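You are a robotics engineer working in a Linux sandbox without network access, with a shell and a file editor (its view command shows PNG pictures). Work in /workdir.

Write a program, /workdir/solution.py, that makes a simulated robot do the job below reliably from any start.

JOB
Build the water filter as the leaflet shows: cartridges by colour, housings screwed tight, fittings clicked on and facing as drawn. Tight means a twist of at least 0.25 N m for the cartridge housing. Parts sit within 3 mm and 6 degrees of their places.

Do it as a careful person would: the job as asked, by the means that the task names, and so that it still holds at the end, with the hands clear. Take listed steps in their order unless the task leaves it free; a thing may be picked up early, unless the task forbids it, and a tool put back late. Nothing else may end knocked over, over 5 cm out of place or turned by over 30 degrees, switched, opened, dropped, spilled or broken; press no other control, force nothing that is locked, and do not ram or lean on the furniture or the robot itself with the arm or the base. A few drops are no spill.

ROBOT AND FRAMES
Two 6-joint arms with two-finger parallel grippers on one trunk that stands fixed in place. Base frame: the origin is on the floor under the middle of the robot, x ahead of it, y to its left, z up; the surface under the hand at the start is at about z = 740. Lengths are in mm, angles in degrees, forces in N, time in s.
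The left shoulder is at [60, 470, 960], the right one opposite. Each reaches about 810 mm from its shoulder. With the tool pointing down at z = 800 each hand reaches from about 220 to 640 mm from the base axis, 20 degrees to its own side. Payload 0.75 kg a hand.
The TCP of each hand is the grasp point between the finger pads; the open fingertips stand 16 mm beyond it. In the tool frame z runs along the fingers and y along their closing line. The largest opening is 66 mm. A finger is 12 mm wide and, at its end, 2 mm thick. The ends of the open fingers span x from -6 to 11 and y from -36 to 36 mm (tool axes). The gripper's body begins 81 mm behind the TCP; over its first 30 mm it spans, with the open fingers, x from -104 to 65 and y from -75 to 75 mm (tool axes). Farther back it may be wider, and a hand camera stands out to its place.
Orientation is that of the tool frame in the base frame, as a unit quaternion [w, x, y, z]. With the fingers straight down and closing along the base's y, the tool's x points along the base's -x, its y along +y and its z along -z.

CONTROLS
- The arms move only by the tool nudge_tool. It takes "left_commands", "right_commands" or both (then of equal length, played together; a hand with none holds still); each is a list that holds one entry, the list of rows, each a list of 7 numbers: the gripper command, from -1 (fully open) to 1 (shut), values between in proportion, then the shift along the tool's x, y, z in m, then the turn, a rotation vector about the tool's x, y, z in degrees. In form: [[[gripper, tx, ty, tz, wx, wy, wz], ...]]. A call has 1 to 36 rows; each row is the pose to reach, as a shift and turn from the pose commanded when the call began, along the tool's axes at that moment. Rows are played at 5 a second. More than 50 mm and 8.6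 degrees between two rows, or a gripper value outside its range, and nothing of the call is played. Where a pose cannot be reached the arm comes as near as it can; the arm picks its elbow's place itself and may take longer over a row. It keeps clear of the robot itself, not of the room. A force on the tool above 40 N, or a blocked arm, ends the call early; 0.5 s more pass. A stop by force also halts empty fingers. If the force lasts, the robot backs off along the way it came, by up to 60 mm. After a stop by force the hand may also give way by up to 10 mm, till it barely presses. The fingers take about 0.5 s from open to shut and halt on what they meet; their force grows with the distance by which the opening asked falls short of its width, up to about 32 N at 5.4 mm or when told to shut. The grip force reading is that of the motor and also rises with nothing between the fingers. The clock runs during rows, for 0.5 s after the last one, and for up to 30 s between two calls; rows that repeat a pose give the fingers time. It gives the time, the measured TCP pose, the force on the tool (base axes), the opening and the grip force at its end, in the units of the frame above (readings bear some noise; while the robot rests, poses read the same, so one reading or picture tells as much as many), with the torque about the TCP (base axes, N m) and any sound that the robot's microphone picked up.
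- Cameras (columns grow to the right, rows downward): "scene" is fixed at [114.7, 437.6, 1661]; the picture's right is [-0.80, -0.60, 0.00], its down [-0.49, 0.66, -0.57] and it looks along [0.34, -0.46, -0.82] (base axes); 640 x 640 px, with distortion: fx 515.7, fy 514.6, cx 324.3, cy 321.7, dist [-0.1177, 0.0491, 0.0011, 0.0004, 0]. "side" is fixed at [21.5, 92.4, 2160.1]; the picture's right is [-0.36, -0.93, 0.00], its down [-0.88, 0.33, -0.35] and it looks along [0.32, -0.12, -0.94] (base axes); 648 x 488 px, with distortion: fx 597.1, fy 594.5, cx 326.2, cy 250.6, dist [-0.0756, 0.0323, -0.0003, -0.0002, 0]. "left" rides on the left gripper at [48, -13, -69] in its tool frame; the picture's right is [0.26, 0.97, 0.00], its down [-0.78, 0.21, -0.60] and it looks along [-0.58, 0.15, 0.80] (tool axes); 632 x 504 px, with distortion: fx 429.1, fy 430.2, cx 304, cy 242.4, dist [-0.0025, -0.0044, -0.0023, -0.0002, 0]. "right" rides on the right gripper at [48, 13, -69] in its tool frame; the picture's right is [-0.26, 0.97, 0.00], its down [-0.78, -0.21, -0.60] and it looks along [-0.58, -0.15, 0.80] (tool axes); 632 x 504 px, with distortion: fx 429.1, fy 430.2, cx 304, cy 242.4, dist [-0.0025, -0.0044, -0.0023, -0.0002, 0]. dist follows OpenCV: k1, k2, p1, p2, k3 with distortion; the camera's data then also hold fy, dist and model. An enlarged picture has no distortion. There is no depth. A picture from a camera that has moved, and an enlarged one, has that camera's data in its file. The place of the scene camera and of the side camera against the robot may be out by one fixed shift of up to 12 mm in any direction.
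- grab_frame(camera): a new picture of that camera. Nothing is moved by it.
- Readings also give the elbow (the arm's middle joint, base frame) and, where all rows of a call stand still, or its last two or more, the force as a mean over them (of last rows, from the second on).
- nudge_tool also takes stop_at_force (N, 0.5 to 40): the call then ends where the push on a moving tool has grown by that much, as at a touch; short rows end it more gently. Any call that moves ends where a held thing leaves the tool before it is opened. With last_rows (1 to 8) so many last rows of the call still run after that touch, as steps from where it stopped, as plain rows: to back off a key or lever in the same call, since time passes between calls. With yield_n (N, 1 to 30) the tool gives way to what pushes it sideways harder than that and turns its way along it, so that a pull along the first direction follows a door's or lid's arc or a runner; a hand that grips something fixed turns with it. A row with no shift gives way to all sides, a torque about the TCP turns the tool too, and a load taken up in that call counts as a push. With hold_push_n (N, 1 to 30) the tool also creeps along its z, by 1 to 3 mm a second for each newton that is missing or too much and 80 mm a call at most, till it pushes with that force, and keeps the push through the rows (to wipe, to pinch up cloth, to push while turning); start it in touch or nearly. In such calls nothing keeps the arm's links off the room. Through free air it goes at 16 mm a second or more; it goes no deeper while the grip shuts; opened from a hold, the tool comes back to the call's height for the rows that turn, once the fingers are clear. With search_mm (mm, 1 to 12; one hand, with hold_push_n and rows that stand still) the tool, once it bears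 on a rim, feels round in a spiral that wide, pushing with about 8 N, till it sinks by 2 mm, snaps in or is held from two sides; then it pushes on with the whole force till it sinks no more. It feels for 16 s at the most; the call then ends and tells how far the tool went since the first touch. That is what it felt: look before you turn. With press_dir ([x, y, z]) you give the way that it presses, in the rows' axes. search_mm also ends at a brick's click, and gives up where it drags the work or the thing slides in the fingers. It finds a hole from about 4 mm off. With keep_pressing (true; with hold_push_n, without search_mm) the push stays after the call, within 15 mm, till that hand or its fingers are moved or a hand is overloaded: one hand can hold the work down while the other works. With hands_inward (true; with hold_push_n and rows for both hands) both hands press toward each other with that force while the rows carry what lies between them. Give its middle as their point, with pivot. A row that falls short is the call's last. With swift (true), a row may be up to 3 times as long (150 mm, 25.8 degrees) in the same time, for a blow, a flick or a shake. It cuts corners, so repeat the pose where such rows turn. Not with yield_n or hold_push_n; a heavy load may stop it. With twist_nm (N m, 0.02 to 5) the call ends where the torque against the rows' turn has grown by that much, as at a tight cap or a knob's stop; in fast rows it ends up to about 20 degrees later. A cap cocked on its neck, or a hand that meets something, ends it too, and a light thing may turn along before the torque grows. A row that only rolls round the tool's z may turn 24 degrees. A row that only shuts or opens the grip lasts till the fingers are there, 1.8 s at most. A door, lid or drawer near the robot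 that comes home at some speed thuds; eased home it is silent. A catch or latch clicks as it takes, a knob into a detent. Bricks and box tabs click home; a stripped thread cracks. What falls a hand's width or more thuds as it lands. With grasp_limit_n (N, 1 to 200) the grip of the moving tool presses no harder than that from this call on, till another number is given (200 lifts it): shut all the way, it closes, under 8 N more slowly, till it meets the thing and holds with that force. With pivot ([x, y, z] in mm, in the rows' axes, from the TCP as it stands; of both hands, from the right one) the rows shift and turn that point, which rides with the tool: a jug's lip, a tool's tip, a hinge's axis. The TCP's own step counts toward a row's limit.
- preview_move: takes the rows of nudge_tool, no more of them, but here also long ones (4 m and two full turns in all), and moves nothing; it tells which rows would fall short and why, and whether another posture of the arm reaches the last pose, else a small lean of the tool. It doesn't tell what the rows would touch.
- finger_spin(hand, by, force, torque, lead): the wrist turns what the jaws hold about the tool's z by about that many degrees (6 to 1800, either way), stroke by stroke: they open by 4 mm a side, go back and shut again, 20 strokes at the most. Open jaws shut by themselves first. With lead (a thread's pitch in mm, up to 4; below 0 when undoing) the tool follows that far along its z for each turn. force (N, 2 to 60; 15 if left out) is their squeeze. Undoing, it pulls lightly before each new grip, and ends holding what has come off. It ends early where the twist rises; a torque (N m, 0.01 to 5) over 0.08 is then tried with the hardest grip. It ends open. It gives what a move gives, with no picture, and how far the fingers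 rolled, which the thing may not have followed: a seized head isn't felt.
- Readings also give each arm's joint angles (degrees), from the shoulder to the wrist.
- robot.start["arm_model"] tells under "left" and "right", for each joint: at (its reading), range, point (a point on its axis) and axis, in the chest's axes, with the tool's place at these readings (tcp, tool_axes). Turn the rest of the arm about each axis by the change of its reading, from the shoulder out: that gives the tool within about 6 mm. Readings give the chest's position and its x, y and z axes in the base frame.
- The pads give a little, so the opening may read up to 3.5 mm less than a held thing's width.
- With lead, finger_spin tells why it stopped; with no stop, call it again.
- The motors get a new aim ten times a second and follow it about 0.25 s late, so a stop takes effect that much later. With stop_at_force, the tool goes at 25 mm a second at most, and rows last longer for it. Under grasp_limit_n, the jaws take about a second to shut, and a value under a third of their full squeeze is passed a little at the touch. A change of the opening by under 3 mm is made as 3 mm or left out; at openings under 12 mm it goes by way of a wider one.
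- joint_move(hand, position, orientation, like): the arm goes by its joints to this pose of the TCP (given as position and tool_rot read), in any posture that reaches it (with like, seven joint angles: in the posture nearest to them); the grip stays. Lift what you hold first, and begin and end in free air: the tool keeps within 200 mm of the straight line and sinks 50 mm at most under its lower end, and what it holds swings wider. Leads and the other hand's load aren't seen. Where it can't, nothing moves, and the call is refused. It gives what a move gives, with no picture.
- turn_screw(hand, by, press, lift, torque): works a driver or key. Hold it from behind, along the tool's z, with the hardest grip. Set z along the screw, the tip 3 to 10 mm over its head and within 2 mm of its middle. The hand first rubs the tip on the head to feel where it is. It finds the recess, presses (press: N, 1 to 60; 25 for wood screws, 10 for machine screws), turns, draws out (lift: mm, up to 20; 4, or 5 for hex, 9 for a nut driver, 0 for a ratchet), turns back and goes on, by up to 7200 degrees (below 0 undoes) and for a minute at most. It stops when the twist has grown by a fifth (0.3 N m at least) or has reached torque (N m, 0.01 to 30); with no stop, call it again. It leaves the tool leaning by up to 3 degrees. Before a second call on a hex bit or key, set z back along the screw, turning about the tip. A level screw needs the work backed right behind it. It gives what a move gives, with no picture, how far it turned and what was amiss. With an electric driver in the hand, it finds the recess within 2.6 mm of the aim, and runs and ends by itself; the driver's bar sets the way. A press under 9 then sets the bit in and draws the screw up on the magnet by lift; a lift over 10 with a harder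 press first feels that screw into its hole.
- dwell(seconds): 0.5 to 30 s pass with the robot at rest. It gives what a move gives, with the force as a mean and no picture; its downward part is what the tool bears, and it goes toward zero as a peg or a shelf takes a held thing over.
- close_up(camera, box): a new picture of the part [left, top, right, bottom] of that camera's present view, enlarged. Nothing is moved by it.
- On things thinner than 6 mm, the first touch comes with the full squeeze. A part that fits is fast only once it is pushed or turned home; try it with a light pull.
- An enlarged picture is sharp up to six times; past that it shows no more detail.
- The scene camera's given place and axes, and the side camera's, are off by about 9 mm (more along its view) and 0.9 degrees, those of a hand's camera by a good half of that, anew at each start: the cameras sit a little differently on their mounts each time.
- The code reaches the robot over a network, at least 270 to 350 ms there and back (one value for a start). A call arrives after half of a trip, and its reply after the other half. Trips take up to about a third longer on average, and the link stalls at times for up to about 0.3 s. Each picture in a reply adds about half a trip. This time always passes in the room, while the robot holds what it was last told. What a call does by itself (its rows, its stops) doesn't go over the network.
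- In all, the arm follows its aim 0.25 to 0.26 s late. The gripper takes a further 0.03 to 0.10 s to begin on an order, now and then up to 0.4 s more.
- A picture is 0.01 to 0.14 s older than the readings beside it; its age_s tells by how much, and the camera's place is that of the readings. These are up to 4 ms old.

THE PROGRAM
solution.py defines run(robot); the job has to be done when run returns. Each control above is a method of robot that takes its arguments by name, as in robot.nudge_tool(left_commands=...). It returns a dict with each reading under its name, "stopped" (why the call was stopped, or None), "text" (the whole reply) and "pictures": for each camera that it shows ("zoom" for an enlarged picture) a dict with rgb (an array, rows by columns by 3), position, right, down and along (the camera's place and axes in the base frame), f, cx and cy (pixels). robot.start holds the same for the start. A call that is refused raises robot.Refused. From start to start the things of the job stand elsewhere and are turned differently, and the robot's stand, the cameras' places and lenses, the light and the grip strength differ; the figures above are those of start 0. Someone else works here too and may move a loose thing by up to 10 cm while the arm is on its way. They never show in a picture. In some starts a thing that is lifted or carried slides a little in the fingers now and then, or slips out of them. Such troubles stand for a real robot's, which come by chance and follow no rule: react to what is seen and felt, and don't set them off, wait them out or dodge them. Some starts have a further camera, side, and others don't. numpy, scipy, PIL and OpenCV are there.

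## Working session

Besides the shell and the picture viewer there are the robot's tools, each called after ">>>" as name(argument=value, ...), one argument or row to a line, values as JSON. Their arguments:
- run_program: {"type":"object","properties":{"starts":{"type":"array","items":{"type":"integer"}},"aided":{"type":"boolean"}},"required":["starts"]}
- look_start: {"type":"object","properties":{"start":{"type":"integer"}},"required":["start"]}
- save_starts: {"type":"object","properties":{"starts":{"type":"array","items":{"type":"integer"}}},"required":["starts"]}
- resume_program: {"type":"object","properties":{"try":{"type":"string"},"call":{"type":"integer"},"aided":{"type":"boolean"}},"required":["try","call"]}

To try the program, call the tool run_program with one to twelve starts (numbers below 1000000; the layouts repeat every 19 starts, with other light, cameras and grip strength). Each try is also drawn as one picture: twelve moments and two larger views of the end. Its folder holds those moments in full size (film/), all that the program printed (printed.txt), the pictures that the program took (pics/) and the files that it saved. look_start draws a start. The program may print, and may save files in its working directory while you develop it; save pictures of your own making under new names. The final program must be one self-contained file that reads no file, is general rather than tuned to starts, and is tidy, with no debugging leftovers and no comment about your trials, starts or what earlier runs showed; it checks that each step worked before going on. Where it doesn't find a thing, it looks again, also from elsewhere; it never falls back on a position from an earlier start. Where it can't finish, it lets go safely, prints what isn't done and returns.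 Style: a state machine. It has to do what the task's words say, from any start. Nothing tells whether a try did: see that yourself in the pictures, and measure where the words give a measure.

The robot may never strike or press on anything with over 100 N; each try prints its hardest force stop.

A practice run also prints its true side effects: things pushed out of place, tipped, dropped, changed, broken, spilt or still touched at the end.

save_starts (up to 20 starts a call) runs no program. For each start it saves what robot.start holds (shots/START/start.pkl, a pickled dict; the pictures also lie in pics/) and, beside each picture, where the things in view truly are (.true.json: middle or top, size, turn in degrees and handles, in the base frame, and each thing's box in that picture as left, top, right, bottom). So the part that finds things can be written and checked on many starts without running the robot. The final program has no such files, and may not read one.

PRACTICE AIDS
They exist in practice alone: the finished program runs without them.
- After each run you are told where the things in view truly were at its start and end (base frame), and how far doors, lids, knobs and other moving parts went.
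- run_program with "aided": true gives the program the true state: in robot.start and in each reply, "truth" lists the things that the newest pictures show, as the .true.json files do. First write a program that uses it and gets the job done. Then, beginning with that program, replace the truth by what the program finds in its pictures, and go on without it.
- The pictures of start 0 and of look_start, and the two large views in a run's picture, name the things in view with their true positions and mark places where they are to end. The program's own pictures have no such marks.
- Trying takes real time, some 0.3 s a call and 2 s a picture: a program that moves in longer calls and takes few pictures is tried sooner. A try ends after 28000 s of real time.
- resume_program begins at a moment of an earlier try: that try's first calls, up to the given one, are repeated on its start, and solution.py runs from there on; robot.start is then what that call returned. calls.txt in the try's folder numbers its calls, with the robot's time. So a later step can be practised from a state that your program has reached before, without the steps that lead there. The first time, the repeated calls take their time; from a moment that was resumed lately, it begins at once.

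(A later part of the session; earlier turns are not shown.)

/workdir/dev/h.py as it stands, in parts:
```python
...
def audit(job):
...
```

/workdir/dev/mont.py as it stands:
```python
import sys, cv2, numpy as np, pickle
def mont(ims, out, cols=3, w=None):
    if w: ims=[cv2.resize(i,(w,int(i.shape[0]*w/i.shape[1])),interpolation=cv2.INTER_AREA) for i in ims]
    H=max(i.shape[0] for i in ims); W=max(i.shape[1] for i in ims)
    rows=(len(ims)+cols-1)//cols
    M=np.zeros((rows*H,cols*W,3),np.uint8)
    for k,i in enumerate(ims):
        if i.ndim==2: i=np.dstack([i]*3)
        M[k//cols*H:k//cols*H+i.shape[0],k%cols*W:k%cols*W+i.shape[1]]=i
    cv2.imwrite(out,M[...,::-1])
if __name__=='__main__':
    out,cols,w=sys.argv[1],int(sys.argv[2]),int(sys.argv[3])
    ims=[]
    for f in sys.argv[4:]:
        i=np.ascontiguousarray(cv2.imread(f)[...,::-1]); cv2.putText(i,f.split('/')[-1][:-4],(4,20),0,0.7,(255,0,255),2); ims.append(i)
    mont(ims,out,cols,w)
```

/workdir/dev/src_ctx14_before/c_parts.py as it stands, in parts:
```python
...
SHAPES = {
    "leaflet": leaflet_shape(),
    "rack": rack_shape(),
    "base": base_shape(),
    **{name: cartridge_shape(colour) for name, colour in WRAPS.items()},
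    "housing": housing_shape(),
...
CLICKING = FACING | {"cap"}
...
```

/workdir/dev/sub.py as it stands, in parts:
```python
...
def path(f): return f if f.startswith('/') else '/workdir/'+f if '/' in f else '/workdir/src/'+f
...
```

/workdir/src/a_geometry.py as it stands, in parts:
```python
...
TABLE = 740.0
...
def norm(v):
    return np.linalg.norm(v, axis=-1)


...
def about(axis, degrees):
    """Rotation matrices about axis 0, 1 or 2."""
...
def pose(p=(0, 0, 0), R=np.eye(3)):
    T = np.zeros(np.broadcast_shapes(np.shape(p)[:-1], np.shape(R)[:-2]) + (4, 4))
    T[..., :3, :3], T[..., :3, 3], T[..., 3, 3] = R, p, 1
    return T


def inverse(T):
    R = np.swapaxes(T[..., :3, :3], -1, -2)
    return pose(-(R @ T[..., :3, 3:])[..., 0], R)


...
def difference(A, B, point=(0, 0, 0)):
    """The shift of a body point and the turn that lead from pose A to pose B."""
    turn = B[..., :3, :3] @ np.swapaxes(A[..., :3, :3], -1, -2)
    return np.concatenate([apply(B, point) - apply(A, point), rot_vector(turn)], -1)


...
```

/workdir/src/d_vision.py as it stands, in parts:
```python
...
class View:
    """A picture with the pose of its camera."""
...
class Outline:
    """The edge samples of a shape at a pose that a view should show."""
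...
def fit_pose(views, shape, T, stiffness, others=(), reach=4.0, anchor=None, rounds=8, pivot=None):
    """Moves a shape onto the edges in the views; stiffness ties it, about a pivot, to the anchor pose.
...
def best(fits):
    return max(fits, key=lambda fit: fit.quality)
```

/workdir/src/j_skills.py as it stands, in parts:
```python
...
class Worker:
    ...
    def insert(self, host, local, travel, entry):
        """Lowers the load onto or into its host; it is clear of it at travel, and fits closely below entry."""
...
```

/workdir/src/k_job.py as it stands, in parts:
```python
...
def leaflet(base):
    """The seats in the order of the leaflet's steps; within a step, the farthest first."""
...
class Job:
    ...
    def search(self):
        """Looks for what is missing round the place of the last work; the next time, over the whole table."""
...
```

```bash
cd /workdir; cat dev/core.py | head -40; cat > dev/audit.py <<'EOF'
# audit.py RUN X Y YAW : offline audit of a final-build run from its last hand pictures
import sys,glob,json,os,re; sys.path.insert(0,'/workdir/dev')
from core import *
from mont import mont
run=sys.argv[1]; x,y,yaw=map(float,sys.argv[2:5]); N=int(sys.argv[5]) if len(sys.argv)>5 else 2
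B=pose([x,y,TABLE],about(2,yaw)); seats=leaflet(B)
fs=sorted(glob.glob(f'/workdir/runs/{run}/pics/*_[lr]*.json'),key=lambda f:int(os.path.basename(f).split('_')[0]))
views=[]
def load(f):
    d=json.load(open(f)); d['rgb']=cv2.imread(f[:-4]+'png')[...,::-1]; v=View(d,np.float32([.23,-.37,5])); v.name=os.path.basename(f)[:-5]
    oth=[(SHAPES[s.kind],s.pose(B)) for s in seats if s.kind in ('housing','gauge','elbow')]
    sh=SHAPES['base']; fits=[]
    for _,T in search([v],sh,B,70,np.arange(-8,9,2),oth,5):
        o=[(s,T@inverse(B)@P) for s,P in oth]; g=fit_pose([v],sh,T,np.full(6,.02),o,reach=8)
        o=[(s,g.pose@inverse(B)@P) for s,P in oth]; fits.append(fit_pose([v],sh,g.pose,np.full(6,.002),o))
    g=best(fits); v.pose=B@inverse(g.pose)@v.pose; v.q=g.quality; v.s=g.seen; return v
views=[load(f) for f in fs[-N:]]
print(run,[(v.name,round(v.q,2),round(v.s,2)) for v in views])
good=[v for v in views if v.q>.5]; out=[]
for s in seats:
    if s.kind in CLICKING and good:
        oth=[(SHAPES[t.kind],t.pose(B)) for t in seats if t is not s]+[(SHAPES['base'],B)]; T=s.pose(B)
        f=fit_pose(good,SHAPES[s.kind],T,np.full(6,.05),oth)
        d=difference(T,f.pose); out.append(f'{s.kind} q{f.quality:.2f} s{f.seen:.2f} d{norm(d[:3]):.1f} tilt{norm(d[3:5]):.1f} yaw{d[5]*(s.kind!="cap"):.1f}')
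print('   ',' | '.join(out))
ims=[]
for v in views:
    im=v.rgb.copy()
    for s in seats:
        if s.kind in CLICKING:
            oth=[(SHAPES[t.kind],t.pose(B)) for t in seats if t is not s]+[(SHAPES['base'],B)]
            for u in Outline(v,SHAPES[s.kind],s.pose(B),oth).pixels: cv2.circle(im,(int(u[0]*16),int(u[1]*16)),11,(255,0,255),-1,cv2.LINE_AA,4)
    ims.append(im)
mont(ims,f'/workdir/v/aud_{run[-3:]}.png',len(ims))
EOF
while read s x y a; do python3 dev/audit.py 055_start$s $x $y $a; done <<'EOF'
100 579 -162 92
101 479 -100 -89
102 485 -203 -91
103 484 -5 -90
104 514 -50 -91
105 485 -102 -90
106 487 -3 -91
107 519 -141 -94
EOF
python3 dev/mont.py v/a.png 2 1000 v/aud_10[0-7].png
```

```text
import sys,glob,pickle,time,os
sys.path.insert(0,'/workdir/dev')
for _f in sorted(glob.glob('/workdir/src/*.py')): exec(compile(open(_f).read(),_f,'exec'))
from mont import mont
np.set_printoptions(precision=2,suppress=True,linewidth=200)
def draw(v,items,im=None,others=(),col=(255,0,255),r=1):
    im=v.rgb.copy() if im is None else im
    for sh,T in items:
        for u in Outline(v,sh,T,others).pixels: cv2.circle(im,(int(u[0]*16),int(u[1]*16)),int(16*r),col,-1,cv2.LINE_AA,4)
    return im
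def readpose(r,h):
    w,x,y,z=r[h+'_tool_rot']; return pose(r[h+'_position'],Rotation.from_quat([x,y,z,w]).as_matrix())
def readq(r,h):
    q=np.delete(np.array(r[h+'_joint angles'],float),2); W=np.array([20,20,20,12,12,12.])
    J=jacobian(h,q)*W[:,None]; e=difference(forward(h,q),readpose(r,h))*W
    return q+np.linalg.solve(J.T@J+np.eye(6)*30**2,J.T@e)
055_start100 [('1046_left', np.float64(0.7), 0.23), ('1049_left', np.float64(0.8), 0.49)]
    gauge q0.00 s0.00 d0.0 tilt0.0 yaw0.0 | elbow q0.38 s0.50 d1.6 tilt1.7 yaw1.2 | cap q0.80 s0.60 d1.5 tilt6.1 yaw0.0 | faucet q0.46 s0.73 d2.7 tilt2.7 yaw2.8
055_start101 [('1072_right', np.float64(0.87), 0.28), ('1074_right', np.float64(0.8), 0.28)]
    elbow q0.55 s0.64 d0.7 tilt0.2 yaw-0.2 | gauge q0.44 s1.00 d0.7 tilt1.1 yaw1.2 | faucet q0.99 s0.06 d1.3 tilt0.7 yaw0.1 | cap q0.96 s0.31 d0.4 tilt1.1 yaw-0.0
055_start102 [('1116_right', np.float64(0.77), 0.38), ('1119_right', np.float64(0.6), 0.41)]
    elbow q0.95 s0.17 d4.3 tilt4.0 yaw-0.1 | gauge q0.27 s0.58 d1.2 tilt2.2 yaw-1.6 | faucet q0.37 s0.21 d1.8 tilt1.3 yaw0.2 | cap q0.58 s0.73 d0.2 tilt2.3 yaw-0.0
055_start103 [('1121_right', np.float64(0.77), 0.29), ('1123_right', np.float64(0.88), 0.34)]
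    elbow q0.35 s0.56 d0.5 tilt1.0 yaw0.1 | gauge q0.60 s0.72 d0.6 tilt0.7 yaw-0.0 | faucet q0.09 s0.30 d2.2 tilt0.6 yaw0.4 | cap q0.95 s0.27 d0.6 tilt0.6 yaw-0.0
055_start104 [('1120_right', np.float64(0.46), 0.45), ('1122_right', np.float64(0.73), 0.31)]
    elbow q1.00 s0.45 d2.4 tilt0.8 yaw-0.9 | gauge q0.78 s0.95 d2.1 tilt1.9 yaw0.6 | faucet q0.99 s0.13 d0.6 tilt0.6 yaw-0.2 | cap q0.30 s1.00 d0.3 tilt0.6 yaw-0.0
055_start105 [('1067_right', np.float64(0.79), 0.31), ('1069_right', np.float64(0.75), 0.39)]
    elbow q0.57 s0.63 d1.3 tilt2.2 yaw-0.7 | gauge q0.69 s0.70 d2.5 tilt0.5 yaw1.7 | faucet q0.47 s0.30 d1.1 tilt0.5 yaw-0.3 | cap q0.47 s0.24 d2.7 tilt0.4 yaw-0.0
055_start106 [('1176_right', np.float64(0.72), 0.31), ('1178_right', np.float64(0.85), 0.34)]
    elbow q0.49 s0.56 d3.7 tilt1.3 yaw0.6 | gauge q0.53 s0.81 d0.9 tilt1.0 yaw0.6 | faucet q0.39 s0.30 d0.9 tilt1.1 yaw0.0 | cap q0.93 s0.31 d0.7 tilt0.4 yaw-0.0
055_start107 [('1233_right', np.float64(0.87), 0.27), ('1235_right', np.float64(0.98), 0.23)]
    elbow q0.74 s0.50 d1.8 tilt2.9 yaw0.8 | gauge q0.42 s0.89 d2.6 tilt1.5 yaw0.5 | faucet q0.85 s0.04 d0.9 tilt1.3 yaw0.4 | cap q0.00 s0.00 d0.0 tilt0.0 yaw0.0
```

View /workdir/v/a.png

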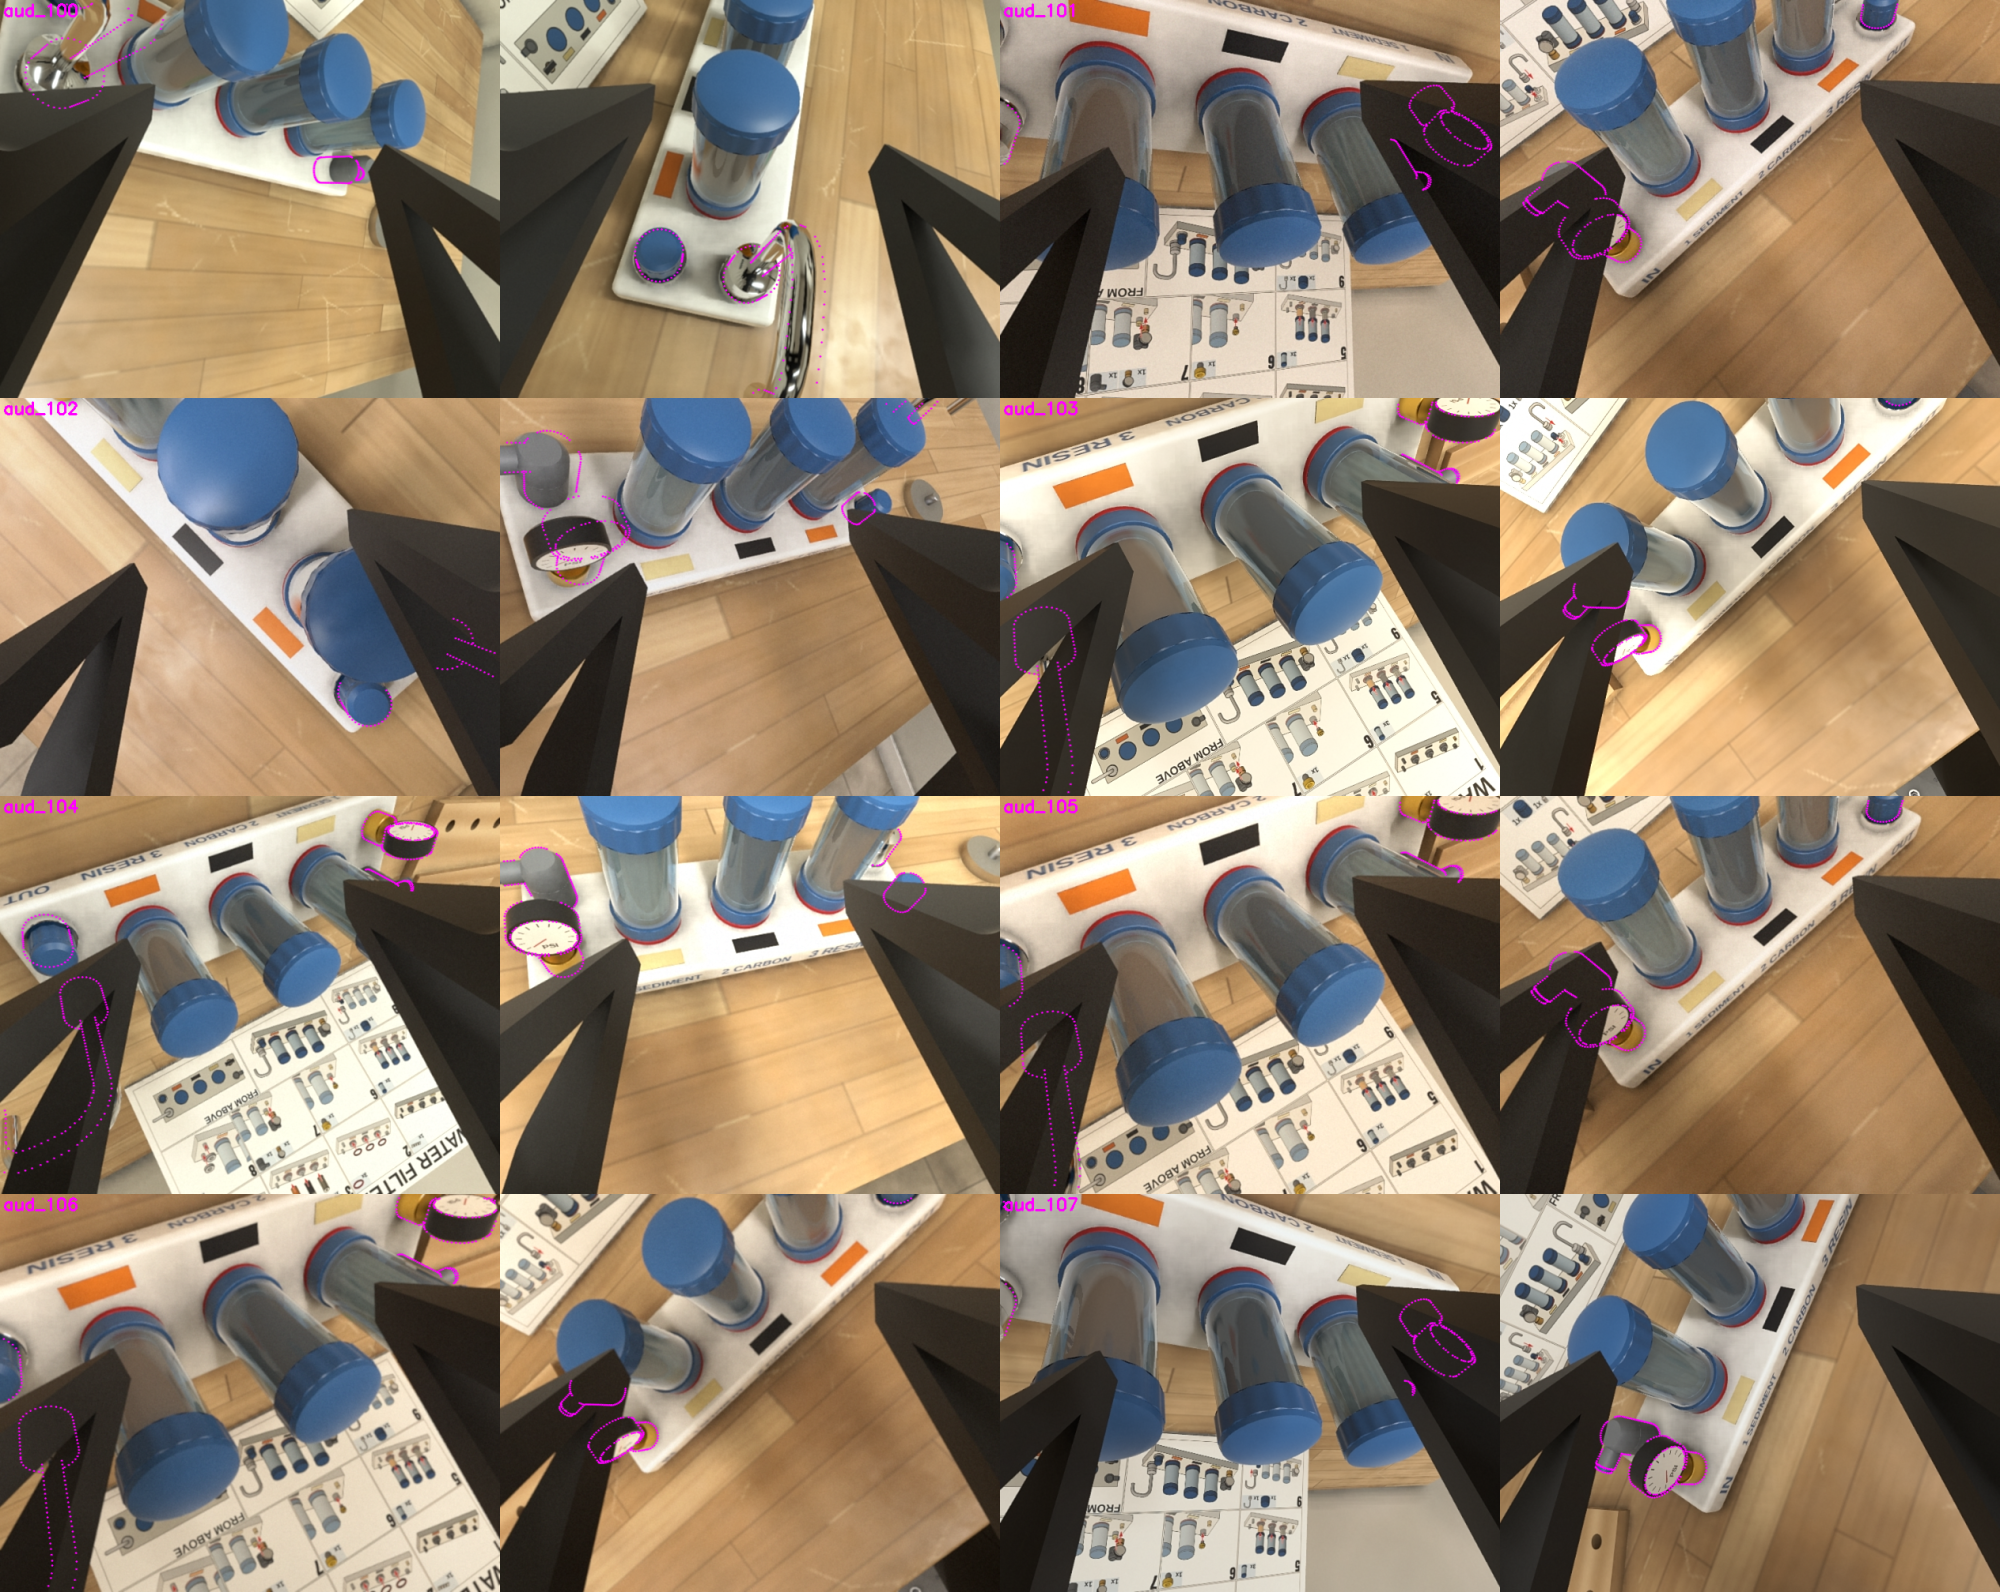

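```bash
cd /workdir; grep -l "   twist" runs/*/log.txt | head; for f in $(grep -l "   twist" runs/*/log.txt | head -3); do echo $f; grep -B3 -A1 "   twist" $f | cut -c1-170 | head -40; done; grep -h AUDIT runs/05[0-4]*/log.txt | awk '{print $4}' | sort | uniq -c; cat dev/sm.sh
```

```text
runs/033_start32/log.txt
runs/033_start34/log.txt
runs/033_start37/log.txt
runs/033_start32/log.txt
 152   364   lower -3.0 F20 [-3.5  3.7  0.2  0.8  0.7 -0.4] F [-1.   3.  22.4] w 21.3
 153   366   lower -3.0 F26 [-5.2  6.5  0.4  1.4  1.4 -0.7] F [ 6.3 -2.3 31.3] w 21.3
 153   366   home False
 155   369    twist 8 [-0.3 -0.3  7.8] [15. 14.  2.]
 156   369   load plug q1.00 s0.76 n1 [-0.1 -0.1  0.7 -0.3 -0.1  0. ] w 21.3
 157   371    twist -8 [-0.  -0.1 -8. ] [ -6. -20.   6.]
 158   371   load plug q1.00 s0.76 n1 [-0.  0. -0. -0.  0.  0.] w 21.3
 159   374    twist 0 [-0.4 -0.3  0.1] [12. 17. -5.]
 160   374   load plug q1.00 s0.76 n1 [ 0. -0. -0. -0. -0.  0.] w 21.3
--
 186   425   lower -3.0 F20 [-3.7  1.9 -2.9  0.7  0.7 -0. ] F [-3.   3.3 17.8] w 21.3
 187   427   lower -3.0 F26 [-5.3  2.3 -3.3  0.8  1.1  0. ] F [  9.8 -10.   33.4] w 21.3
 187   427   home False
 189   430    twist 8 [-0.1  0.1  8. ] [-16.  -5.  -5.]
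 190   430   load plug q0.78 s0.69 n1 [ 0.1  0.   1.5  0.1 -0.2 -0. ] w 21.3
 191   432    twist -8 [-0.3 -0.2 -7.9] [20. 10.  1.]
 192   432   load plug q1.00 s0.57 n28 [  2.2  -1.6  -2.   -7.8 -16.1   0.3] w 21.3
 193   435    twist 0 [ 0.2 -0.2 -0. ] [-12.  -6.   0.]
 194   435   load plug q0.96 s0.56 n1 [ 0.   0.1 -0.4  0.2 -0.9  0.1] w 21.3
--
 222   496   lower -3.0 F20 [ 0.6  0.4  1.5 -0.  -0.5 -0.1] F [ 12.7 -15.4  30. ] w 21.3
 223   497   lower -3.0 F26 [-0.3  1.1  1.5  0.1 -0.3  0.1] F [ 5.4 -7.1 29.1] w 21.3
 223   497   home False
 225   500    twist 8 [ 0.1 -0.3  7.9] [-17.  -9.  -5.]
 226   500   load plug q0.93 s0.71 n1 [-0.8 -0.4 -1.5 -0.8 -0.1 -0. ] w 21.3
 227   503    twist -8 [-0.3 -0.2 -8. ] [13. 11.  4.]
 228   503   load plug q0.90 s0.71 n1 [-0.1  0.1  0.1  0.5  0.4 -0. ] w 21.3
 229   505    twist 0 [-0.1 -0.3 -0.2] [-19.  -5.  -6.]
 230   505   load plug q0.90 s0.71 n1 [ 0.1  0.  -0.   0.3 -0.3 -0. ] w 21.3
runs/033_start34/log.txt
 137   339    !!  heard: snap
 137   339   lower -3.0 F14 [-0.6 -0.8 -1.1  0.1  0.4  0.1] F [ 8.2  6.8 11.2] w 29.7
 137   339   home True
 139   342    twist 8 [0.5 0.7 6.9] [  3. -15. -50.]
 140   342   load elbow q0.94 s1.00 n1 [ 0.2  0.8  0.4  0.5 -0.  -6.4] w 29.9
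 141   345    twist -8 [-0.4 -0.5 -6.7] [ 9. 42. 68.]
 142   345   load elbow q0.94 s0.99 n1 [ 0.4 -0.1 -0.  -0.  -0.6 13.3] w 29.9
 143   347    twist 0 [ 0.2  0.8 -1.1] [ -1. -31. -54.]
 144   347   load elbow q0.92 s1.00 n1 [ 0.3  1.3 -0.5  0.3  0.5 -5.5] w 29.7
--
 202   468    !!  heard: snap
 202   468   lower -3.0 F14 [ 0.1 -0.7 -0.9  0.3  0.6 -0.4] F [11.4  5.2 19.1] w 15.0
 202   468   home True
 204   471    twist 8 [-0.   1.6  5.9] [  5. -10. -87.]
 205   471   load gauge q0.66 s0.56 n28 [ 2.7  0.1 -1.3  0.2 -3.5 -5.1] w 15.8
 206   474    twist -8 [-0.1 -1.4 -5.9] [ 6. 32. 96.]
 207   474   load gauge q0.88 s0.57 n1 [-2.4 -0.5  0.2  0.4  3.7 10.5] w 16.3
 208   476    twist 0 [ 0.  -0.  -0.4] [ -3. -14. -21.]
 209   476   load gauge q0.76 s0.70 n1 [-0.8  0.5 -0.3 -0.1 -0.1 -5.6] w 15.0
runs/033_start37/log.txt
 152   376    !!  heard: snap
 152   376   lower -3.0 F14 [-0.  -0.1 -1.2 -0.1 -0.2  0.2] F [ 7.9 -6.3 21.4] w 29.9
 152   376   home True
 154   379    twist 8 [ 0.3 -0.1  6.3] [-10.   9. -47.]
 155   379   load elbow q0.85 s0.86 n1 [ 0.2  0.   0.7 -0.  -0.3 -5.5] w 30.3
 156   381    twist -8 [-0.4  0.2 -5.5] [-1. 20. 47.]
 157   381   load elbow q0.83 s0.88 n1 [ 0.2  0.1 -0.2  0.5 -0.3 11.4] w 29.9
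 158   383    twist 0 [ 0.1  0.4 -1.4] [ -5.  17. -34.]
 159   383   load elbow q0.87 s0.87 n1 [-0.  -0.1  0.1 -0.6 -0.1 -4. ] w 29.9
--
 211   502    !!  heard: snap
 211   502   lower -3.0 F14 [-0.5  0.1 -1.8  0.  -0.1  0. ] F [-6.9  4.5 18.6] w 40.5
 211   502   home True
 213   504    twist 8 [0.7 0.3 4.1] [-11. -12. -89.]
 214   504   load gauge q0.78 s0.94 n1 [ 1.4  3.2  0.3  3.7  0.1 -3.8] w 41.1
 215   507    twist -8 [-0.7  0.3 -4. ] [40. 15. 92.]
 216   507   load gauge q0.78 s0.96 n1 [-0.6 -1.1 -0.1 -1.5 -0.2  7.6] w 41.1
 217   509    twist 0 [ 0.3  0.4 -1. ] [-32. -13. -22.]
 218   509   load gauge q0.80 s0.88 n1 [-1.1  1.   0.5  1.5  0.2 -2.9] w 40.5
     24 cap
     27 elbow
     25 faucet
     25 gauge
#!/bin/bash
# sm.sh RUNPREFIX : summary of mishaps, presses and audit
for d in /workdir/runs/$1*/; do echo == $(basename $d) $(grep -h END $d/log.txt) "seal presses $(grep -c pressed $d/log.txt)" "transfers $(grep -c TRANSFER $d/log.txt)"; grep -h "MISHAP\|topped\|Error\|thud\|crack" $d/log.txt | sed 's/  */ /g' | cut -c1-120; grep -h AUDIT $d/log.txt | sed 's/[][]/ /g' | awk '{printf "%s q%s d%.1f z%s yaw %s | ", $4, substr($5,2), sqrt($7*$7+$8*$8), $9, $12} END {print ""}'; done
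```

```bash
cd /workdir; for k in faucet gauge elbow; do echo $k; grep -h "AUDIT $k" runs/04[6-9]*/log.txt runs/05[0-4]*/log.txt | sed 's/.*AUDIT [a-z]* //; s/[][]//g' | awk '{printf "%s/%s/%.1f/%.1f/%s  ", $1,$2,sqrt($3^2+$4^2+$5^2),sqrt($6^2+$7^2),$8} END {print ""}'; done; cat dev/dry.py; cat dev/t47.py
```

```text
faucet
q0.81/s2.71/0.5/0.3/-0.2  q0.72/s2.55/1.2/0.3/0.8  q0.73/s2.94/1.0/0.3/0.1  q0.78/s1.38/1.1/0.3/0.2  q0.77/s2.26/0.3/0.1/0.4  q0.76/s2.09/0.7/0.1/-0.  q0.71/s2.29/0.5/0.8/0.5  q0.73/s2.59/0.6/0.5/0.7  q0.78/s2.79/1.0/0.5/1.2  q0.76/s2.05/0.6/0.6/85.6  q0.78/s2.36/0.9/0.6/0.3  q0.78/s3.08/0.6/0.1/1.1  q0.72/s2.89/1.8/0.3/106.3  q0.79/s3.42/0.2/0.3/-0.2  q0.71/s3.01/0.9/0.3/-0.1  q0.81/s2.83/0.2/0.4/0.2  q0.74/s2.58/1.0/0.2/-0.1  q0.73/s3.06/0.5/0.1/-0.1  q0.76/s2.84/0.6/0.3/-0.1  q0.75/s2.51/1.0/0.3/0.6  q0.75/s3.42/0.9/0.3/0.8  q0.76/s2.97/0.8/0.3/-0.6  q0.70/s2.86/1.3/0.7/0.1  q0.77/s2.89/3.6/0.4/-0.4  q0.77/s2.78/0.7/0.2/-0.8  q0.73/s2.46/0.7/0.3/0.5  q0.71/s3.53/0.7/0.2/-0.4  q0.77/s2.85/1.5/0.4/-0.6  q0.75/s2.71/0.5/0.2/-0.1  q0.75/s3.33/1.9/0.2/1.3  q0.73/s3.39/0.6/0.3/1.7  q0.75/s2.82/1.0/0.3/0.4  
gauge
q0.80/s2.59/0.5/0.6/-0.7  q0.80/s2.75/1.1/0.3/0.2  q0.80/s3.62/1.3/0.2/-0.8  q0.79/s2.93/1.1/0.3/-0.4  q0.78/s3.74/1.3/0.6/0.3  q0.81/s2.16/1.2/1.5/-0.9  q0.81/s3.86/0.6/0.2/-0.7  q0.78/s3.74/0.7/1.0/-1.4  q0.80/s3.76/1.2/0.4/-0.2  q0.80/s3.63/0.7/0.4/-0.3  q0.90/s2.38/1.4/0.6/-0.2  q0.83/s3.90/1.0/0.7/-0.5  q0.79/s3.75/0.6/0.3/-0.5  q0.78/s3.81/0.2/0.4/0.9  q0.85/s2.93/1.1/0.1/-0.5  q0.80/s3.91/0.8/0.1/-1.2  q0.80/s2.89/1.1/0.7/0.5  q0.84/s3.85/1.1/0.3/0.2  q0.83/s3.87/6.3/0.5/-0.2  q0.81/s4.00/0.8/0.5/-0.4  q0.82/s4.00/0.7/0.4/-1.2  q0.82/s3.79/1.5/0.2/-0.8  q0.81/s4.00/0.7/0.5/0.8  q0.84/s3.98/0.4/0.1/-0.5  q0.81/s3.43/0.4/0.3/-0.6  q0.82/s3.98/0.8/0.5/-0.3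  q0.85/s4.00/0.6/0.4/-0.1  q0.80/s3.79/0.9/0.6/-0.7  q0.75/s3.96/1.0/0.3/-0.4  q0.83/s4.00/0.9/0.2/-0.2  q0.84/s4.00/1.6/0.5/-0.7  q0.75/s3.19/0.8/1.0/-0.  
elbow
q0.90/s1.73/0.7/0.6/-0.4  q0.89/s2.86/0.9/0.5/-1.9  q0.88/s2.34/1.2/0.7/-1.2  q0.91/s2.65/1.2/0.3/-1.8  q0.88/s2.78/1.5/0.5/-1.1  q0.83/s3.14/2.0/1.2/0.1  q0.84/s3.28/0.8/0.1/-0.1  q0.86/s2.76/0.8/0.8/0.9  q0.90/s2.56/1.3/0.2/-2.1  q0.87/s2.79/1.1/4.2/1.3  q0.88/s2.88/0.9/0.2/1.2  q0.87/s1.65/1.1/0.7/0.  q0.91/s2.29/1.0/0.3/-1.1  q0.89/s3.24/1.3/0.8/-1.3  q0.86/s2.91/0.8/0.3/-1.5  q0.89/s2.73/0.2/0.8/-1.4  q0.86/s4.00/1.2/0.1/-0.2  q0.88/s3.43/1.2/0.5/0.7  q0.89/s2.95/2.5/0.3/0.9  q0.88/s3.24/0.7/0.6/1.8  q0.86/s3.27/6.2/1.1/-0.2  q0.90/s3.71/0.9/0.6/0.1  q0.91/s3.17/1.3/0.6/-1.3  q0.87/s3.20/1.1/0.5/-0.1  q0.88/s3.29/0.9/1.5/-0.3  q0.84/s3.07/0.7/0.7/-0.6  q0.86/s2.16/1.0/0.7/1.  q0.88/s3.61/0.9/0.7/-0.3  q0.88/s3.22/1.3/1.1/-0.2  q0.87/s3.28/1.3/1.1/0.9  q0.90/s3.35/1.3/0.7/-0.6  q0.89/s3.10/0.9/0.3/-0.3  q0.90/s3.04/1.7/1.0/-1.  q0.91/s3.71/1.6/0.4/-0.3  
"""dry.py [-v] RUN.. : plans the whole job offline from a survey checkpoint"""
from lk import *
from types import SimpleNamespace as NS
def job_from(run,edit=None):
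    c=sorted(int(f[-8:-4]) for f in glob.glob(f'/workdir/runs/{run}*/c0*.pkl'))[0]
    arms,W,seats=ckpt(run,c)
    if edit: edit(W); seats=leaflet(W.base.pose)
    w=Worker.__new__(Worker); w.rig=NS(clicked=False,arms=arms); w.world=W; w.arms=list(arms.values()); w.arm=w.arms[0]; w.load=None
    old=Worker; globals_=Job.__init__.__globals__; globals_['Worker']=lambda r:w
    job=Job(None); globals_['Worker']=old; job.seats=seats; return job
def dry(job,verbose=False):
    W,w=job.world,job.worker; out=[]; n=0
    if W.missing(): return 'MISSING '+str([t.kind for t in W.missing()])
    while job.waiting:
        try: st=job.choose()
        except Mishap as m: return f'DEAD {m} '+' '.join(out)+str([t.centre.round() for t in W.of(job.seat.kind) if not t.seat and t.pose is not None])
        if st.__name__!='pick': return f'END {st.__name__} '+' '.join(out)
        t,th=job.transfer,job.thing; n+=1
        cost=Places([t.poses],t.places.travel).costs(t.arm,t.hold[None],np.array([t.opening]),Terrain(W,th,t.places.host))[0,:,0]
        T=t.poses[cost.argmin()]; seat=t.places is job.goal; l0=angle((t.source@t.hold)[:3,2],-Z); l1=angle((T@t.hold)[:3,2],-Z)
        if verbose: print(f"{th.kind:9s}{t.arm.hand:6s}",th.centre.round(),f'tilt {angle(th.pose[:3,2],Z):.0f} at {apply(t.hold,TIP*.7)[2]:.0f} lean {l0:.0f} w {t.width} ->','SEAT' if seat else 'STAND' if t.places.host else 'table',T[:3,3].round(),f'tilt {angle(T[:3,2],Z):.0f} lean {l1:.0f} cost {t.cost:.1f}')
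        if not seat or t.cost>4.5: out.append(f"{th.kind[:4]}{'' if seat else '>'}{t.cost:.0f}")
        th.pose,th.travel=T,t.places.travel
        if seat:
            th.pose=job.seat.pose(W.base.pose)
            if th.kind=='housing':
                try: a,s=w.best_stroke(th); out+=[f'stroke{len(s)}']*(len(s)<13)
                except Mishap as m: return f'DEAD {m}'
            if th.kind=='seal': th.pose=th.pose
            job.accept()
    return f'ok {n} '+' '.join(out)
if __name__=='__main__':
    v='-v' in sys.argv
    for run in [a for a in sys.argv[1:] if a!='-v']:
        t0=time.time(); print(run,int(run.split('start')[1])%19,dry(job_from(run),v),f'({time.time()-t0:.0f}s)',flush=True)
"""chance that a thing moved by someone can no longer be picked (terrain: all as at the survey, plus what is seated before its step)"""
from dry import *
rng=np.random.default_rng(0)
for run in sys.argv[1:]:
    job=job_from(run); W=job.world; arms=job.worker.arms; out=[]; tot=0; n=0
    for th in W.loose():
        if th.kind=='seal': continue
        n+=1; r=min(norm(th.centre[:2]-s[:2]) for s in SHOULDER.values())
        if r<640: continue
        P=th.pose; terr=Terrain(W,th); bad=0; ok=0; rs=[]
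        for k in range(200):
            d=rng.uniform(45,100)*about(2,rng.uniform(0,360))[:,0]; T=shifted(P,d); pts=apply(T,th.shape.cloud)
            if terr.room[cells(pts,2)].min()<8 or W.inland[cells(pts)].min()<10: continue
            th.pose=T; c=pick_cost(arms,th,terr).min(); ok+=1
            if c==np.inf: bad+=1; rs.append(int(min(norm(th.centre[:2]-s[:2]) for s in SHOULDER.values())))
            if ok==16: break
        th.pose=P; tot+=bad/max(ok,1); out.append(f'{th.kind[:4]} r{r:.0f} {bad}/{ok} {sorted(rs)[:1]+sorted(rs)[-1:]}')
    print(run,int(run.split('start')[1])%19,f'P={tot/n:.3f}','; '.join(out),flush=True)
```

```bash
cd /workdir; grep "AUDIT" runs/04[6-9]*/log.txt runs/05[0-4]*/log.txt | sed 's/[][]/ /g' | awk '{d=sqrt($8^2+$9^2+$10^2); if ($5!="cap" && ($13>4 || $13<-4) || d>3) print}'
```

```text
runs/046_start44/log.txt:1284  2882 AUDIT cap q0.89 s1.00   0.2 -0.4 -0.1 -0.4  0.6  0.  
runs/046_start44/log.txt:1284  2882 AUDIT faucet q0.81 s2.71   0.4 -0.3  0.1  0.2  0.2 -0.2 
runs/046_start44/log.txt:1294  2916 AUDIT gauge q0.80 s2.59   0.1 -0.  -0.5 -0.2  0.6 -0.7 
runs/046_start44/log.txt:1294  2916 AUDIT elbow q0.90 s1.73   0.3  0.3 -0.5  0.  -0.6 -0.4 
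runs/046_start45/log.txt:1100  2567 AUDIT cap q0.81 s0.89  -0.5 -0.6 -0.2  1.1  0.6  0.  
runs/046_start45/log.txt:1100  2567 AUDIT faucet q0.72 s2.55  -0.5 -1.1  0.1  0.1  0.3  0.8 
runs/046_start45/log.txt:1108  2592 AUDIT gauge q0.80 s2.75   0.   0.2 -1.1 -0.2  0.2  0.2 
runs/046_start45/log.txt:1108  2592 AUDIT elbow q0.89 s2.86  -0.6  0.4 -0.6  0.4 -0.3 -1.9 
runs/046_start54/log.txt:1053  2441 AUDIT cap q0.85 s1.00   0.6  0.5 -0.3  2.3 -0.1 -0.  
runs/046_start54/log.txt:1053  2441 AUDIT faucet q0.73 s2.94   0.9 -0.3 -0.4 -0.1  0.3  0.1 
runs/046_start54/log.txt:1063  2481 AUDIT gauge q0.80 s3.62   0.3 -1.2 -0.4 -0.2  0.  -0.8 
runs/046_start54/log.txt:1063  2481 AUDIT elbow q0.88 s2.34   0.5 -0.8 -0.7  0.6 -0.3 -1.2 
runs/049_start48/log.txt:1155  2567 AUDIT cap q0.82 s0.35  -0.3  0.1  0.6  2.3 -1.1 -0.  
runs/049_start48/log.txt:1155  2567 AUDIT faucet q0.78 s1.38  -0.4 -1.   0.4 -0.3  0.1  0.2 
runs/049_start48/log.txt:1165  2602 AUDIT gauge q0.79 s2.93   0.4 -0.5 -0.9 -0.2  0.2 -0.4 
runs/049_start48/log.txt:1165  2602 AUDIT elbow q0.91 s2.65   0.6  0.1 -1.   0.3  0.  -1.8 
runs/049_start51/log.txt:1068  2533 AUDIT cap q0.86 s1.00  -0.2  0.4  0.5  0.1 -0.1 -0.  
runs/049_start51/log.txt:1068  2533 AUDIT faucet q0.77 s2.26  -0.  -0.2  0.2 -0.  -0.1  0.4 
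runs/049_start51/log.txt:1078  2565 AUDIT gauge q0.78 s3.74   0.7 -0.5 -1.   0.3  0.5  0.3 
runs/049_start51/log.txt:1078  2565 AUDIT elbow q0.88 s2.78   0.8 -0.2 -1.2  0.   0.5 -1.1 
runs/049_start55/log.txt:1046  2475 AUDIT cap q0.80 s1.00   0.6  0.4 -0.9  1.6 -0.5 -0.  
runs/049_start55/log.txt:1046  2475 AUDIT faucet q0.76 s2.09   0.3 -0.1 -0.6  0.1 -0.1 -0.  
runs/049_start55/log.txt:1056  2514 AUDIT gauge q0.81 s2.16   0.2  0.8 -0.9  0.9  1.2 -0.9 
runs/049_start55/log.txt:1056  2514 AUDIT elbow q0.83 s3.14   1.1  0.8 -1.5  1.1 -0.4  0.1 
runs/049_start66/log.txt:1094  2590 AUDIT cap q0.87 s0.99  -0.5 -0.2  0.2  1.   3.8 -0.  
runs/049_start66/log.txt:1094  2590 AUDIT faucet q0.71 s2.29   0.3 -0.3 -0.2  0.   0.8  0.5 
runs/049_start66/log.txt:1104  2628 AUDIT gauge q0.81 s3.86  -0.4  0.5  0.1 -0.1  0.2 -0.7 
runs/049_start66/log.txt:1104  2628 AUDIT elbow q0.84 s3.28  -0.3  0.7  0.1  0.   0.1 -0.1 
runs/050_start58/log.txt:1014  2371 AUDIT cap q0.91 s0.93   0.3  0.3 -0.5  1.6  0.   0.  
runs/050_start58/log.txt:1014  2371 AUDIT faucet q0.73 s2.59  -0.1 -0.1 -0.6  0.3  0.4  0.7 
runs/050_start58/log.txt:1024  2409 AUDIT gauge q0.78 s3.74   0.1  0.7 -0.1  1.   0.1 -1.4 
runs/050_start58/log.txt:1024  2409 AUDIT elbow q0.86 s2.76   0.7  0.3 -0.3  0.5 -0.6  0.9 
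runs/050_start59/log.txt:1031  2406 AUDIT cap q0.81 s0.92   0.4  0.1 -0.8  0.8  1.1 -0.  
runs/050_start59/log.txt:1031  2406 AUDIT faucet q0.78 s2.79   0.6  0.3 -0.7  0.2  0.5  1.2 
runs/050_start59/log.txt:1041  2442 AUDIT gauge q0.80 s3.76   0.8 -0.3 -0.9  0.   0.4 -0.2 
runs/050_start59/log.txt:1041  2442 AUDIT elbow q0.90 s2.56   0.7 -0.6 -0.9 -0.   0.2 -2.1 
runs/050_start60/log.txt: 986  2269 AUDIT faucet q0.76 s2.05   0.4 -0.  -0.4  0.1  0.6 85.6 
runs/050_start61/log.txt:1229  3277 AUDIT elbow q0.88 s2.88   0.2  0.3 -0.8  0.2  0.   1.2 
runs/050_start62/log.txt:1000  2396 AUDIT cap q0.92 s0.66  -0.5  0.1 -0.9  0.4 -0.1 -0.  
runs/050_start62/log.txt:1000  2396 AUDIT faucet q0.78 s2.36   0.1 -0.5 -0.8 -0.3 -0.5  0.3 
runs/050_start62/log.txt:1009  2423 AUDIT gauge q0.90 s2.38  -0.6 -1.1 -0.7 -0.5  0.3 -0.2 
runs/050_start62/log.txt:1009  2423 AUDIT elbow q0.87 s1.65  -0.2 -0.4 -1.   0.2 -0.7  0.  
runs/050_start68/log.txt:1057  2518 AUDIT cap q0.83 s1.00  -0.3  0.4 -0.7  1.3  1.2 -0.  
runs/050_start68/log.txt:1057  2518 AUDIT faucet q0.78 s3.08   0.1 -0.2 -0.6 -0.1  0.1  1.1 
runs/050_start68/log.txt:1067  2553 AUDIT gauge q0.83 s3.90   0.9  0.1 -0.3 -0.7  0.2 -0.5 
runs/050_start68/log.txt:1067  2553 AUDIT elbow q0.91 s2.29   0.9 -0.4 -0.2 -0.3  0.1 -1.1 
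runs/051_start69/log.txt:1007  2827 AUDIT elbow q0.89 s3.24   0.3 -1.1 -0.6  0.5 -0.6 -1.3 
runs/051_start70/log.txt: 671  1720 AUDIT faucet q0.72 s2.89   -0.6  -1.6   0.5  -0.1  -0.3 106.3 
runs/051_start72/log.txt:1823  4624 AUDIT faucet q0.79 s3.42  -0.2  0.1 -0.1 -0.2  0.2 -0.2 
runs/051_start72/log.txt:1831  4646 AUDIT gauge q0.78 s3.81  -0.  -0.2  0.  -0.3 -0.2  0.9 
runs/051_start72/log.txt:1831  4646 AUDIT elbow q0.89 s2.73  -0.1 -0.1  0.2 -0.6 -0.5 -1.4 
runs/053_start81/log.txt:1108  2618 AUDIT cap q0.92 s0.61  -0.3 -0.4 -0.2  0.6 -0.4 -0.  
runs/053_start81/log.txt:1108  2618 AUDIT faucet q0.71 s3.01  -0.1 -0.9 -0.  -0.3 -0.1 -0.1 
runs/053_start81/log.txt:1117  2647 AUDIT gauge q0.85 s2.93  -0.3 -0.8 -0.7  0.1 -0.  -0.5 
runs/053_start81/log.txt:1117  2647 AUDIT elbow q0.86 s4.00  -0.6 -0.8 -0.7 -0.  -0.1 -0.2 
runs/053_start82/log.txt:1010  2441 AUDIT gauge q0.80 s3.91   0.4  0.7  0.   0.   0.1 -1.2 
runs/053_start82/log.txt:1010  2441 AUDIT elbow q0.88 s3.43   0.7  1.  -0.2  0.3 -0.4  0.7 
runs/053_start83/log.txt:1022  2418 AUDIT cap q0.78 s0.89  -0.   0.2 -0.4  1.5 -0.8  0.  
runs/053_start83/log.txt:1022  2418 AUDIT faucet q0.74 s2.58  -0.6 -0.8  0.1  0.   0.2 -0.1 
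runs/053_start83/log.txt:1031  2446 AUDIT gauge q0.80 s2.89  -0.8  0.3 -0.7 -0.5  0.5  0.5 
runs/053_start83/log.txt:1031  2446 AUDIT elbow q0.89 s2.95  -2.3  0.7 -0.7  0.2  0.2  0.9 
runs/053_start85/log.txt:1123  2645 AUDIT cap q0.85 s1.00  -0.5  0.6  0.6  0.4  3.7 -0.  
runs/053_start85/log.txt:1123  2645 AUDIT faucet q0.76 s2.84   0.5 -0.4 -0.1  0.1  0.3 -0.1 
runs/053_start85/log.txt:1133  2684 AUDIT gauge q0.83 s3.87   4.4 -4.5  0.1 -0.3  0.4 -0.2 
runs/053_start85/log.txt:1133  2684 AUDIT elbow q0.86 s3.27   3.9 -4.8  0.3 -0.2  1.1 -0.2 
runs/053_start86/log.txt:1133  2610 AUDIT cap q0.89 s0.91   1.   1.  -0.7  3.6 -0.6  0.  
runs/053_start86/log.txt:1133  2610 AUDIT faucet q0.75 s2.51   0.9 -0.2 -0.5  0.1  0.3  0.6 
runs/053_start86/log.txt:1143  2640 AUDIT gauge q0.81 s4.00   0.1  0.3 -0.7 -0.4 -0.3 -0.4 
runs/053_start86/log.txt:1143  2640 AUDIT elbow q0.90 s3.71   0.1  0.7 -0.6 -0.  -0.6  0.1 
runs/053_start87/log.txt:1212  2833 AUDIT cap q0.80 s1.00  -0.1  0.6 -0.5  1.6  1.5 -0.  
runs/053_start87/log.txt:1212  2833 AUDIT faucet q0.75 s3.42   0.3  0.  -0.8 -0.1  0.3  0.8 
runs/053_start87/log.txt:1223  2870 AUDIT gauge q0.82 s4.00   0.7 -0.1 -0.2 -0.4  0.2 -1.2 
runs/053_start87/log.txt:1223  2870 AUDIT elbow q0.91 s3.17   1.  -0.8 -0.  -0.2 -0.6 -1.3 
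runs/053_start88/log.txt:1085  2586 AUDIT cap q0.87 s0.81  -0.6  0.4 -0.6  1.9  0.9 -0.  
runs/053_start88/log.txt:1085  2586 AUDIT faucet q0.76 s2.97  -0.3 -0.7 -0.2  0.1  0.3 -0.6 
runs/053_start88/log.txt:1095  2620 AUDIT gauge q0.82 s3.79   0.9 -0.4 -1.1 -0.1 -0.2 -0.8 
runs/053_start88/log.txt:1095  2620 AUDIT elbow q0.87 s3.20   0.8 -0.3 -0.7 -0.5 -0.1 -0.1 
runs/054_start89/log.txt:1060  2773 AUDIT cap q0.74 s1.00   0.6  0.2 -0.6  0.1 -0.3  0.  
runs/054_start89/log.txt:1060  2773 AUDIT faucet q0.70 s2.86   0.6 -0.3 -1.1 -0.4  0.6  0.1 
runs/054_start89/log.txt:1069  2805 AUDIT gauge q0.81 s4.00   0.4 -0.5 -0.3 -0.1  0.5  0.8 
runs/054_start89/log.txt:1069  2805 AUDIT elbow q0.88 s3.29   0.   0.1 -0.9  0.1  1.5 -0.3 
runs/054_start90/log.txt: 983  2290 AUDIT cap q0.79 s0.95   1.6  2.7 -1.1 -0.8  1.4 -0.  
runs/054_start90/log.txt: 983  2290 AUDIT faucet q0.77 s2.89   2.2  2.5 -1.3 -0.4 -0.1 -0.4 
runs/054_start91/log.txt:1047  2802 AUDIT cap q0.87 s1.00   0.3 -0.  -0.5  1.   0.6 -0.  
runs/054_start91/log.txt:1047  2802 AUDIT faucet q0.77 s2.78   0.3 -0.3 -0.6  0.1  0.2 -0.8 
runs/054_start91/log.txt:1056  2836 AUDIT gauge q0.81 s3.43   0.3  0.2  0.2 -0.2  0.2 -0.6 
runs/054_start91/log.txt:1056  2836 AUDIT elbow q0.86 s2.16  0.5 0.7 0.5 0.7 0.2 1.  
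runs/054_start93/log.txt:1078  2806 AUDIT cap q0.82 s1.00   0.6  0.3 -0.7  1.9 -0.2 -0.  
runs/054_start93/log.txt:1078  2806 AUDIT faucet q0.73 s2.46   0.3 -0.3 -0.5  0.   0.3  0.5 
runs/054_start93/log.txt:1088  2845 AUDIT gauge q0.82 s3.98   0.7  0.1  0.3 -0.3  0.4 -0.3 
runs/054_start93/log.txt:1088  2845 AUDIT elbow q0.88 s3.61   0.6  0.6  0.2  0.6  0.4 -0.3 
runs/054_start95/log.txt:1038  2823 AUDIT cap q0.83 s0.95  -0.7 -0.7  0.2  0.9  0.9 -0.  
runs/054_start95/log.txt:1038  2823 AUDIT faucet q0.77 s2.85  -0.9 -1.   0.6  0.2  0.3 -0.6 
runs/054_start95/log.txt:1049  2866 AUDIT gauge q0.80 s3.79   0.7  0.3  0.4  0.4 -0.4 -0.7 
runs/054_start95/log.txt:1049  2866 AUDIT elbow q0.87 s3.28   1.   0.8 -0.4  0.9 -0.7  0.9 
runs/054_start96/log.txt:1025  2385 AUDIT cap q0.90 s1.00   0.4  0.5 -0.1  2.  -0.8 -0.  
runs/054_start96/log.txt:1025  2385 AUDIT faucet q0.75 s2.71   0.1 -0.3 -0.4  0.1  0.2 -0.1 
runs/054_start96/log.txt:1035  2420 AUDIT gauge q0.75 s3.96   0.3  0.4 -0.9 -0.   0.3 -0.4 
runs/054_start96/log.txt:1035  2420 AUDIT elbow q0.90 s3.35   0.7  0.7 -0.9  0.2 -0.7 -0.6 
runs/054_start97/log.txt:1121  3003 AUDIT cap q0.74 s0.89   1.2  0.3 -2.1  1.2 -0.4 -0.  
runs/054_start97/log.txt:1121  3003 AUDIT faucet q0.75 s3.33   1.   0.  -1.6  0.   0.2  1.3 
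runs/054_start97/log.txt:1132  3046 AUDIT gauge q0.83 s4.00   0.6 -0.1 -0.7 -0.   0.2 -0.2 
runs/054_start97/log.txt:1132  3046 AUDIT elbow q0.89 s3.10   0.7 -0.1 -0.6  0.  -0.3 -0.3 
runs/054_start98/log.txt:1004  2703 AUDIT cap q0.80 s1.00  -0.3  0.1 -0.3  0.6  2.2 -0.  
runs/054_start98/log.txt:1004  2703 AUDIT faucet q0.73 s3.39   0.3 -0.  -0.5  0.3 -0.1  1.7 
runs/054_start98/log.txt:1015  2743 AUDIT gauge q0.84 s4.00   1.1 -0.1 -1.2 -0.3 -0.4 -0.7 
runs/054_start98/log.txt:1015  2743 AUDIT elbow q0.90 s3.04   1.  -0.2 -1.3 -0.2  1.  -1.  
runs/054_start99/log.txt:1019  2766 AUDIT cap q0.78 s0.93  -0.7 -0.  -0.4  1.2  3.2 -0.  
runs/054_start99/log.txt:1019  2766 AUDIT faucet q0.75 s2.82  -0.1 -0.9 -0.4 -0.   0.3  0.4 
runs/054_start99/log.txt:1028  2797 AUDIT gauge q0.75 s3.19   0.5 -0.2 -0.6 -0.2  1.  -0.  
runs/054_start99/log.txt:1028  2797 AUDIT elbow q0.91 s3.71   1.   0.1 -1.2  0.2  0.3 -0.3 
```

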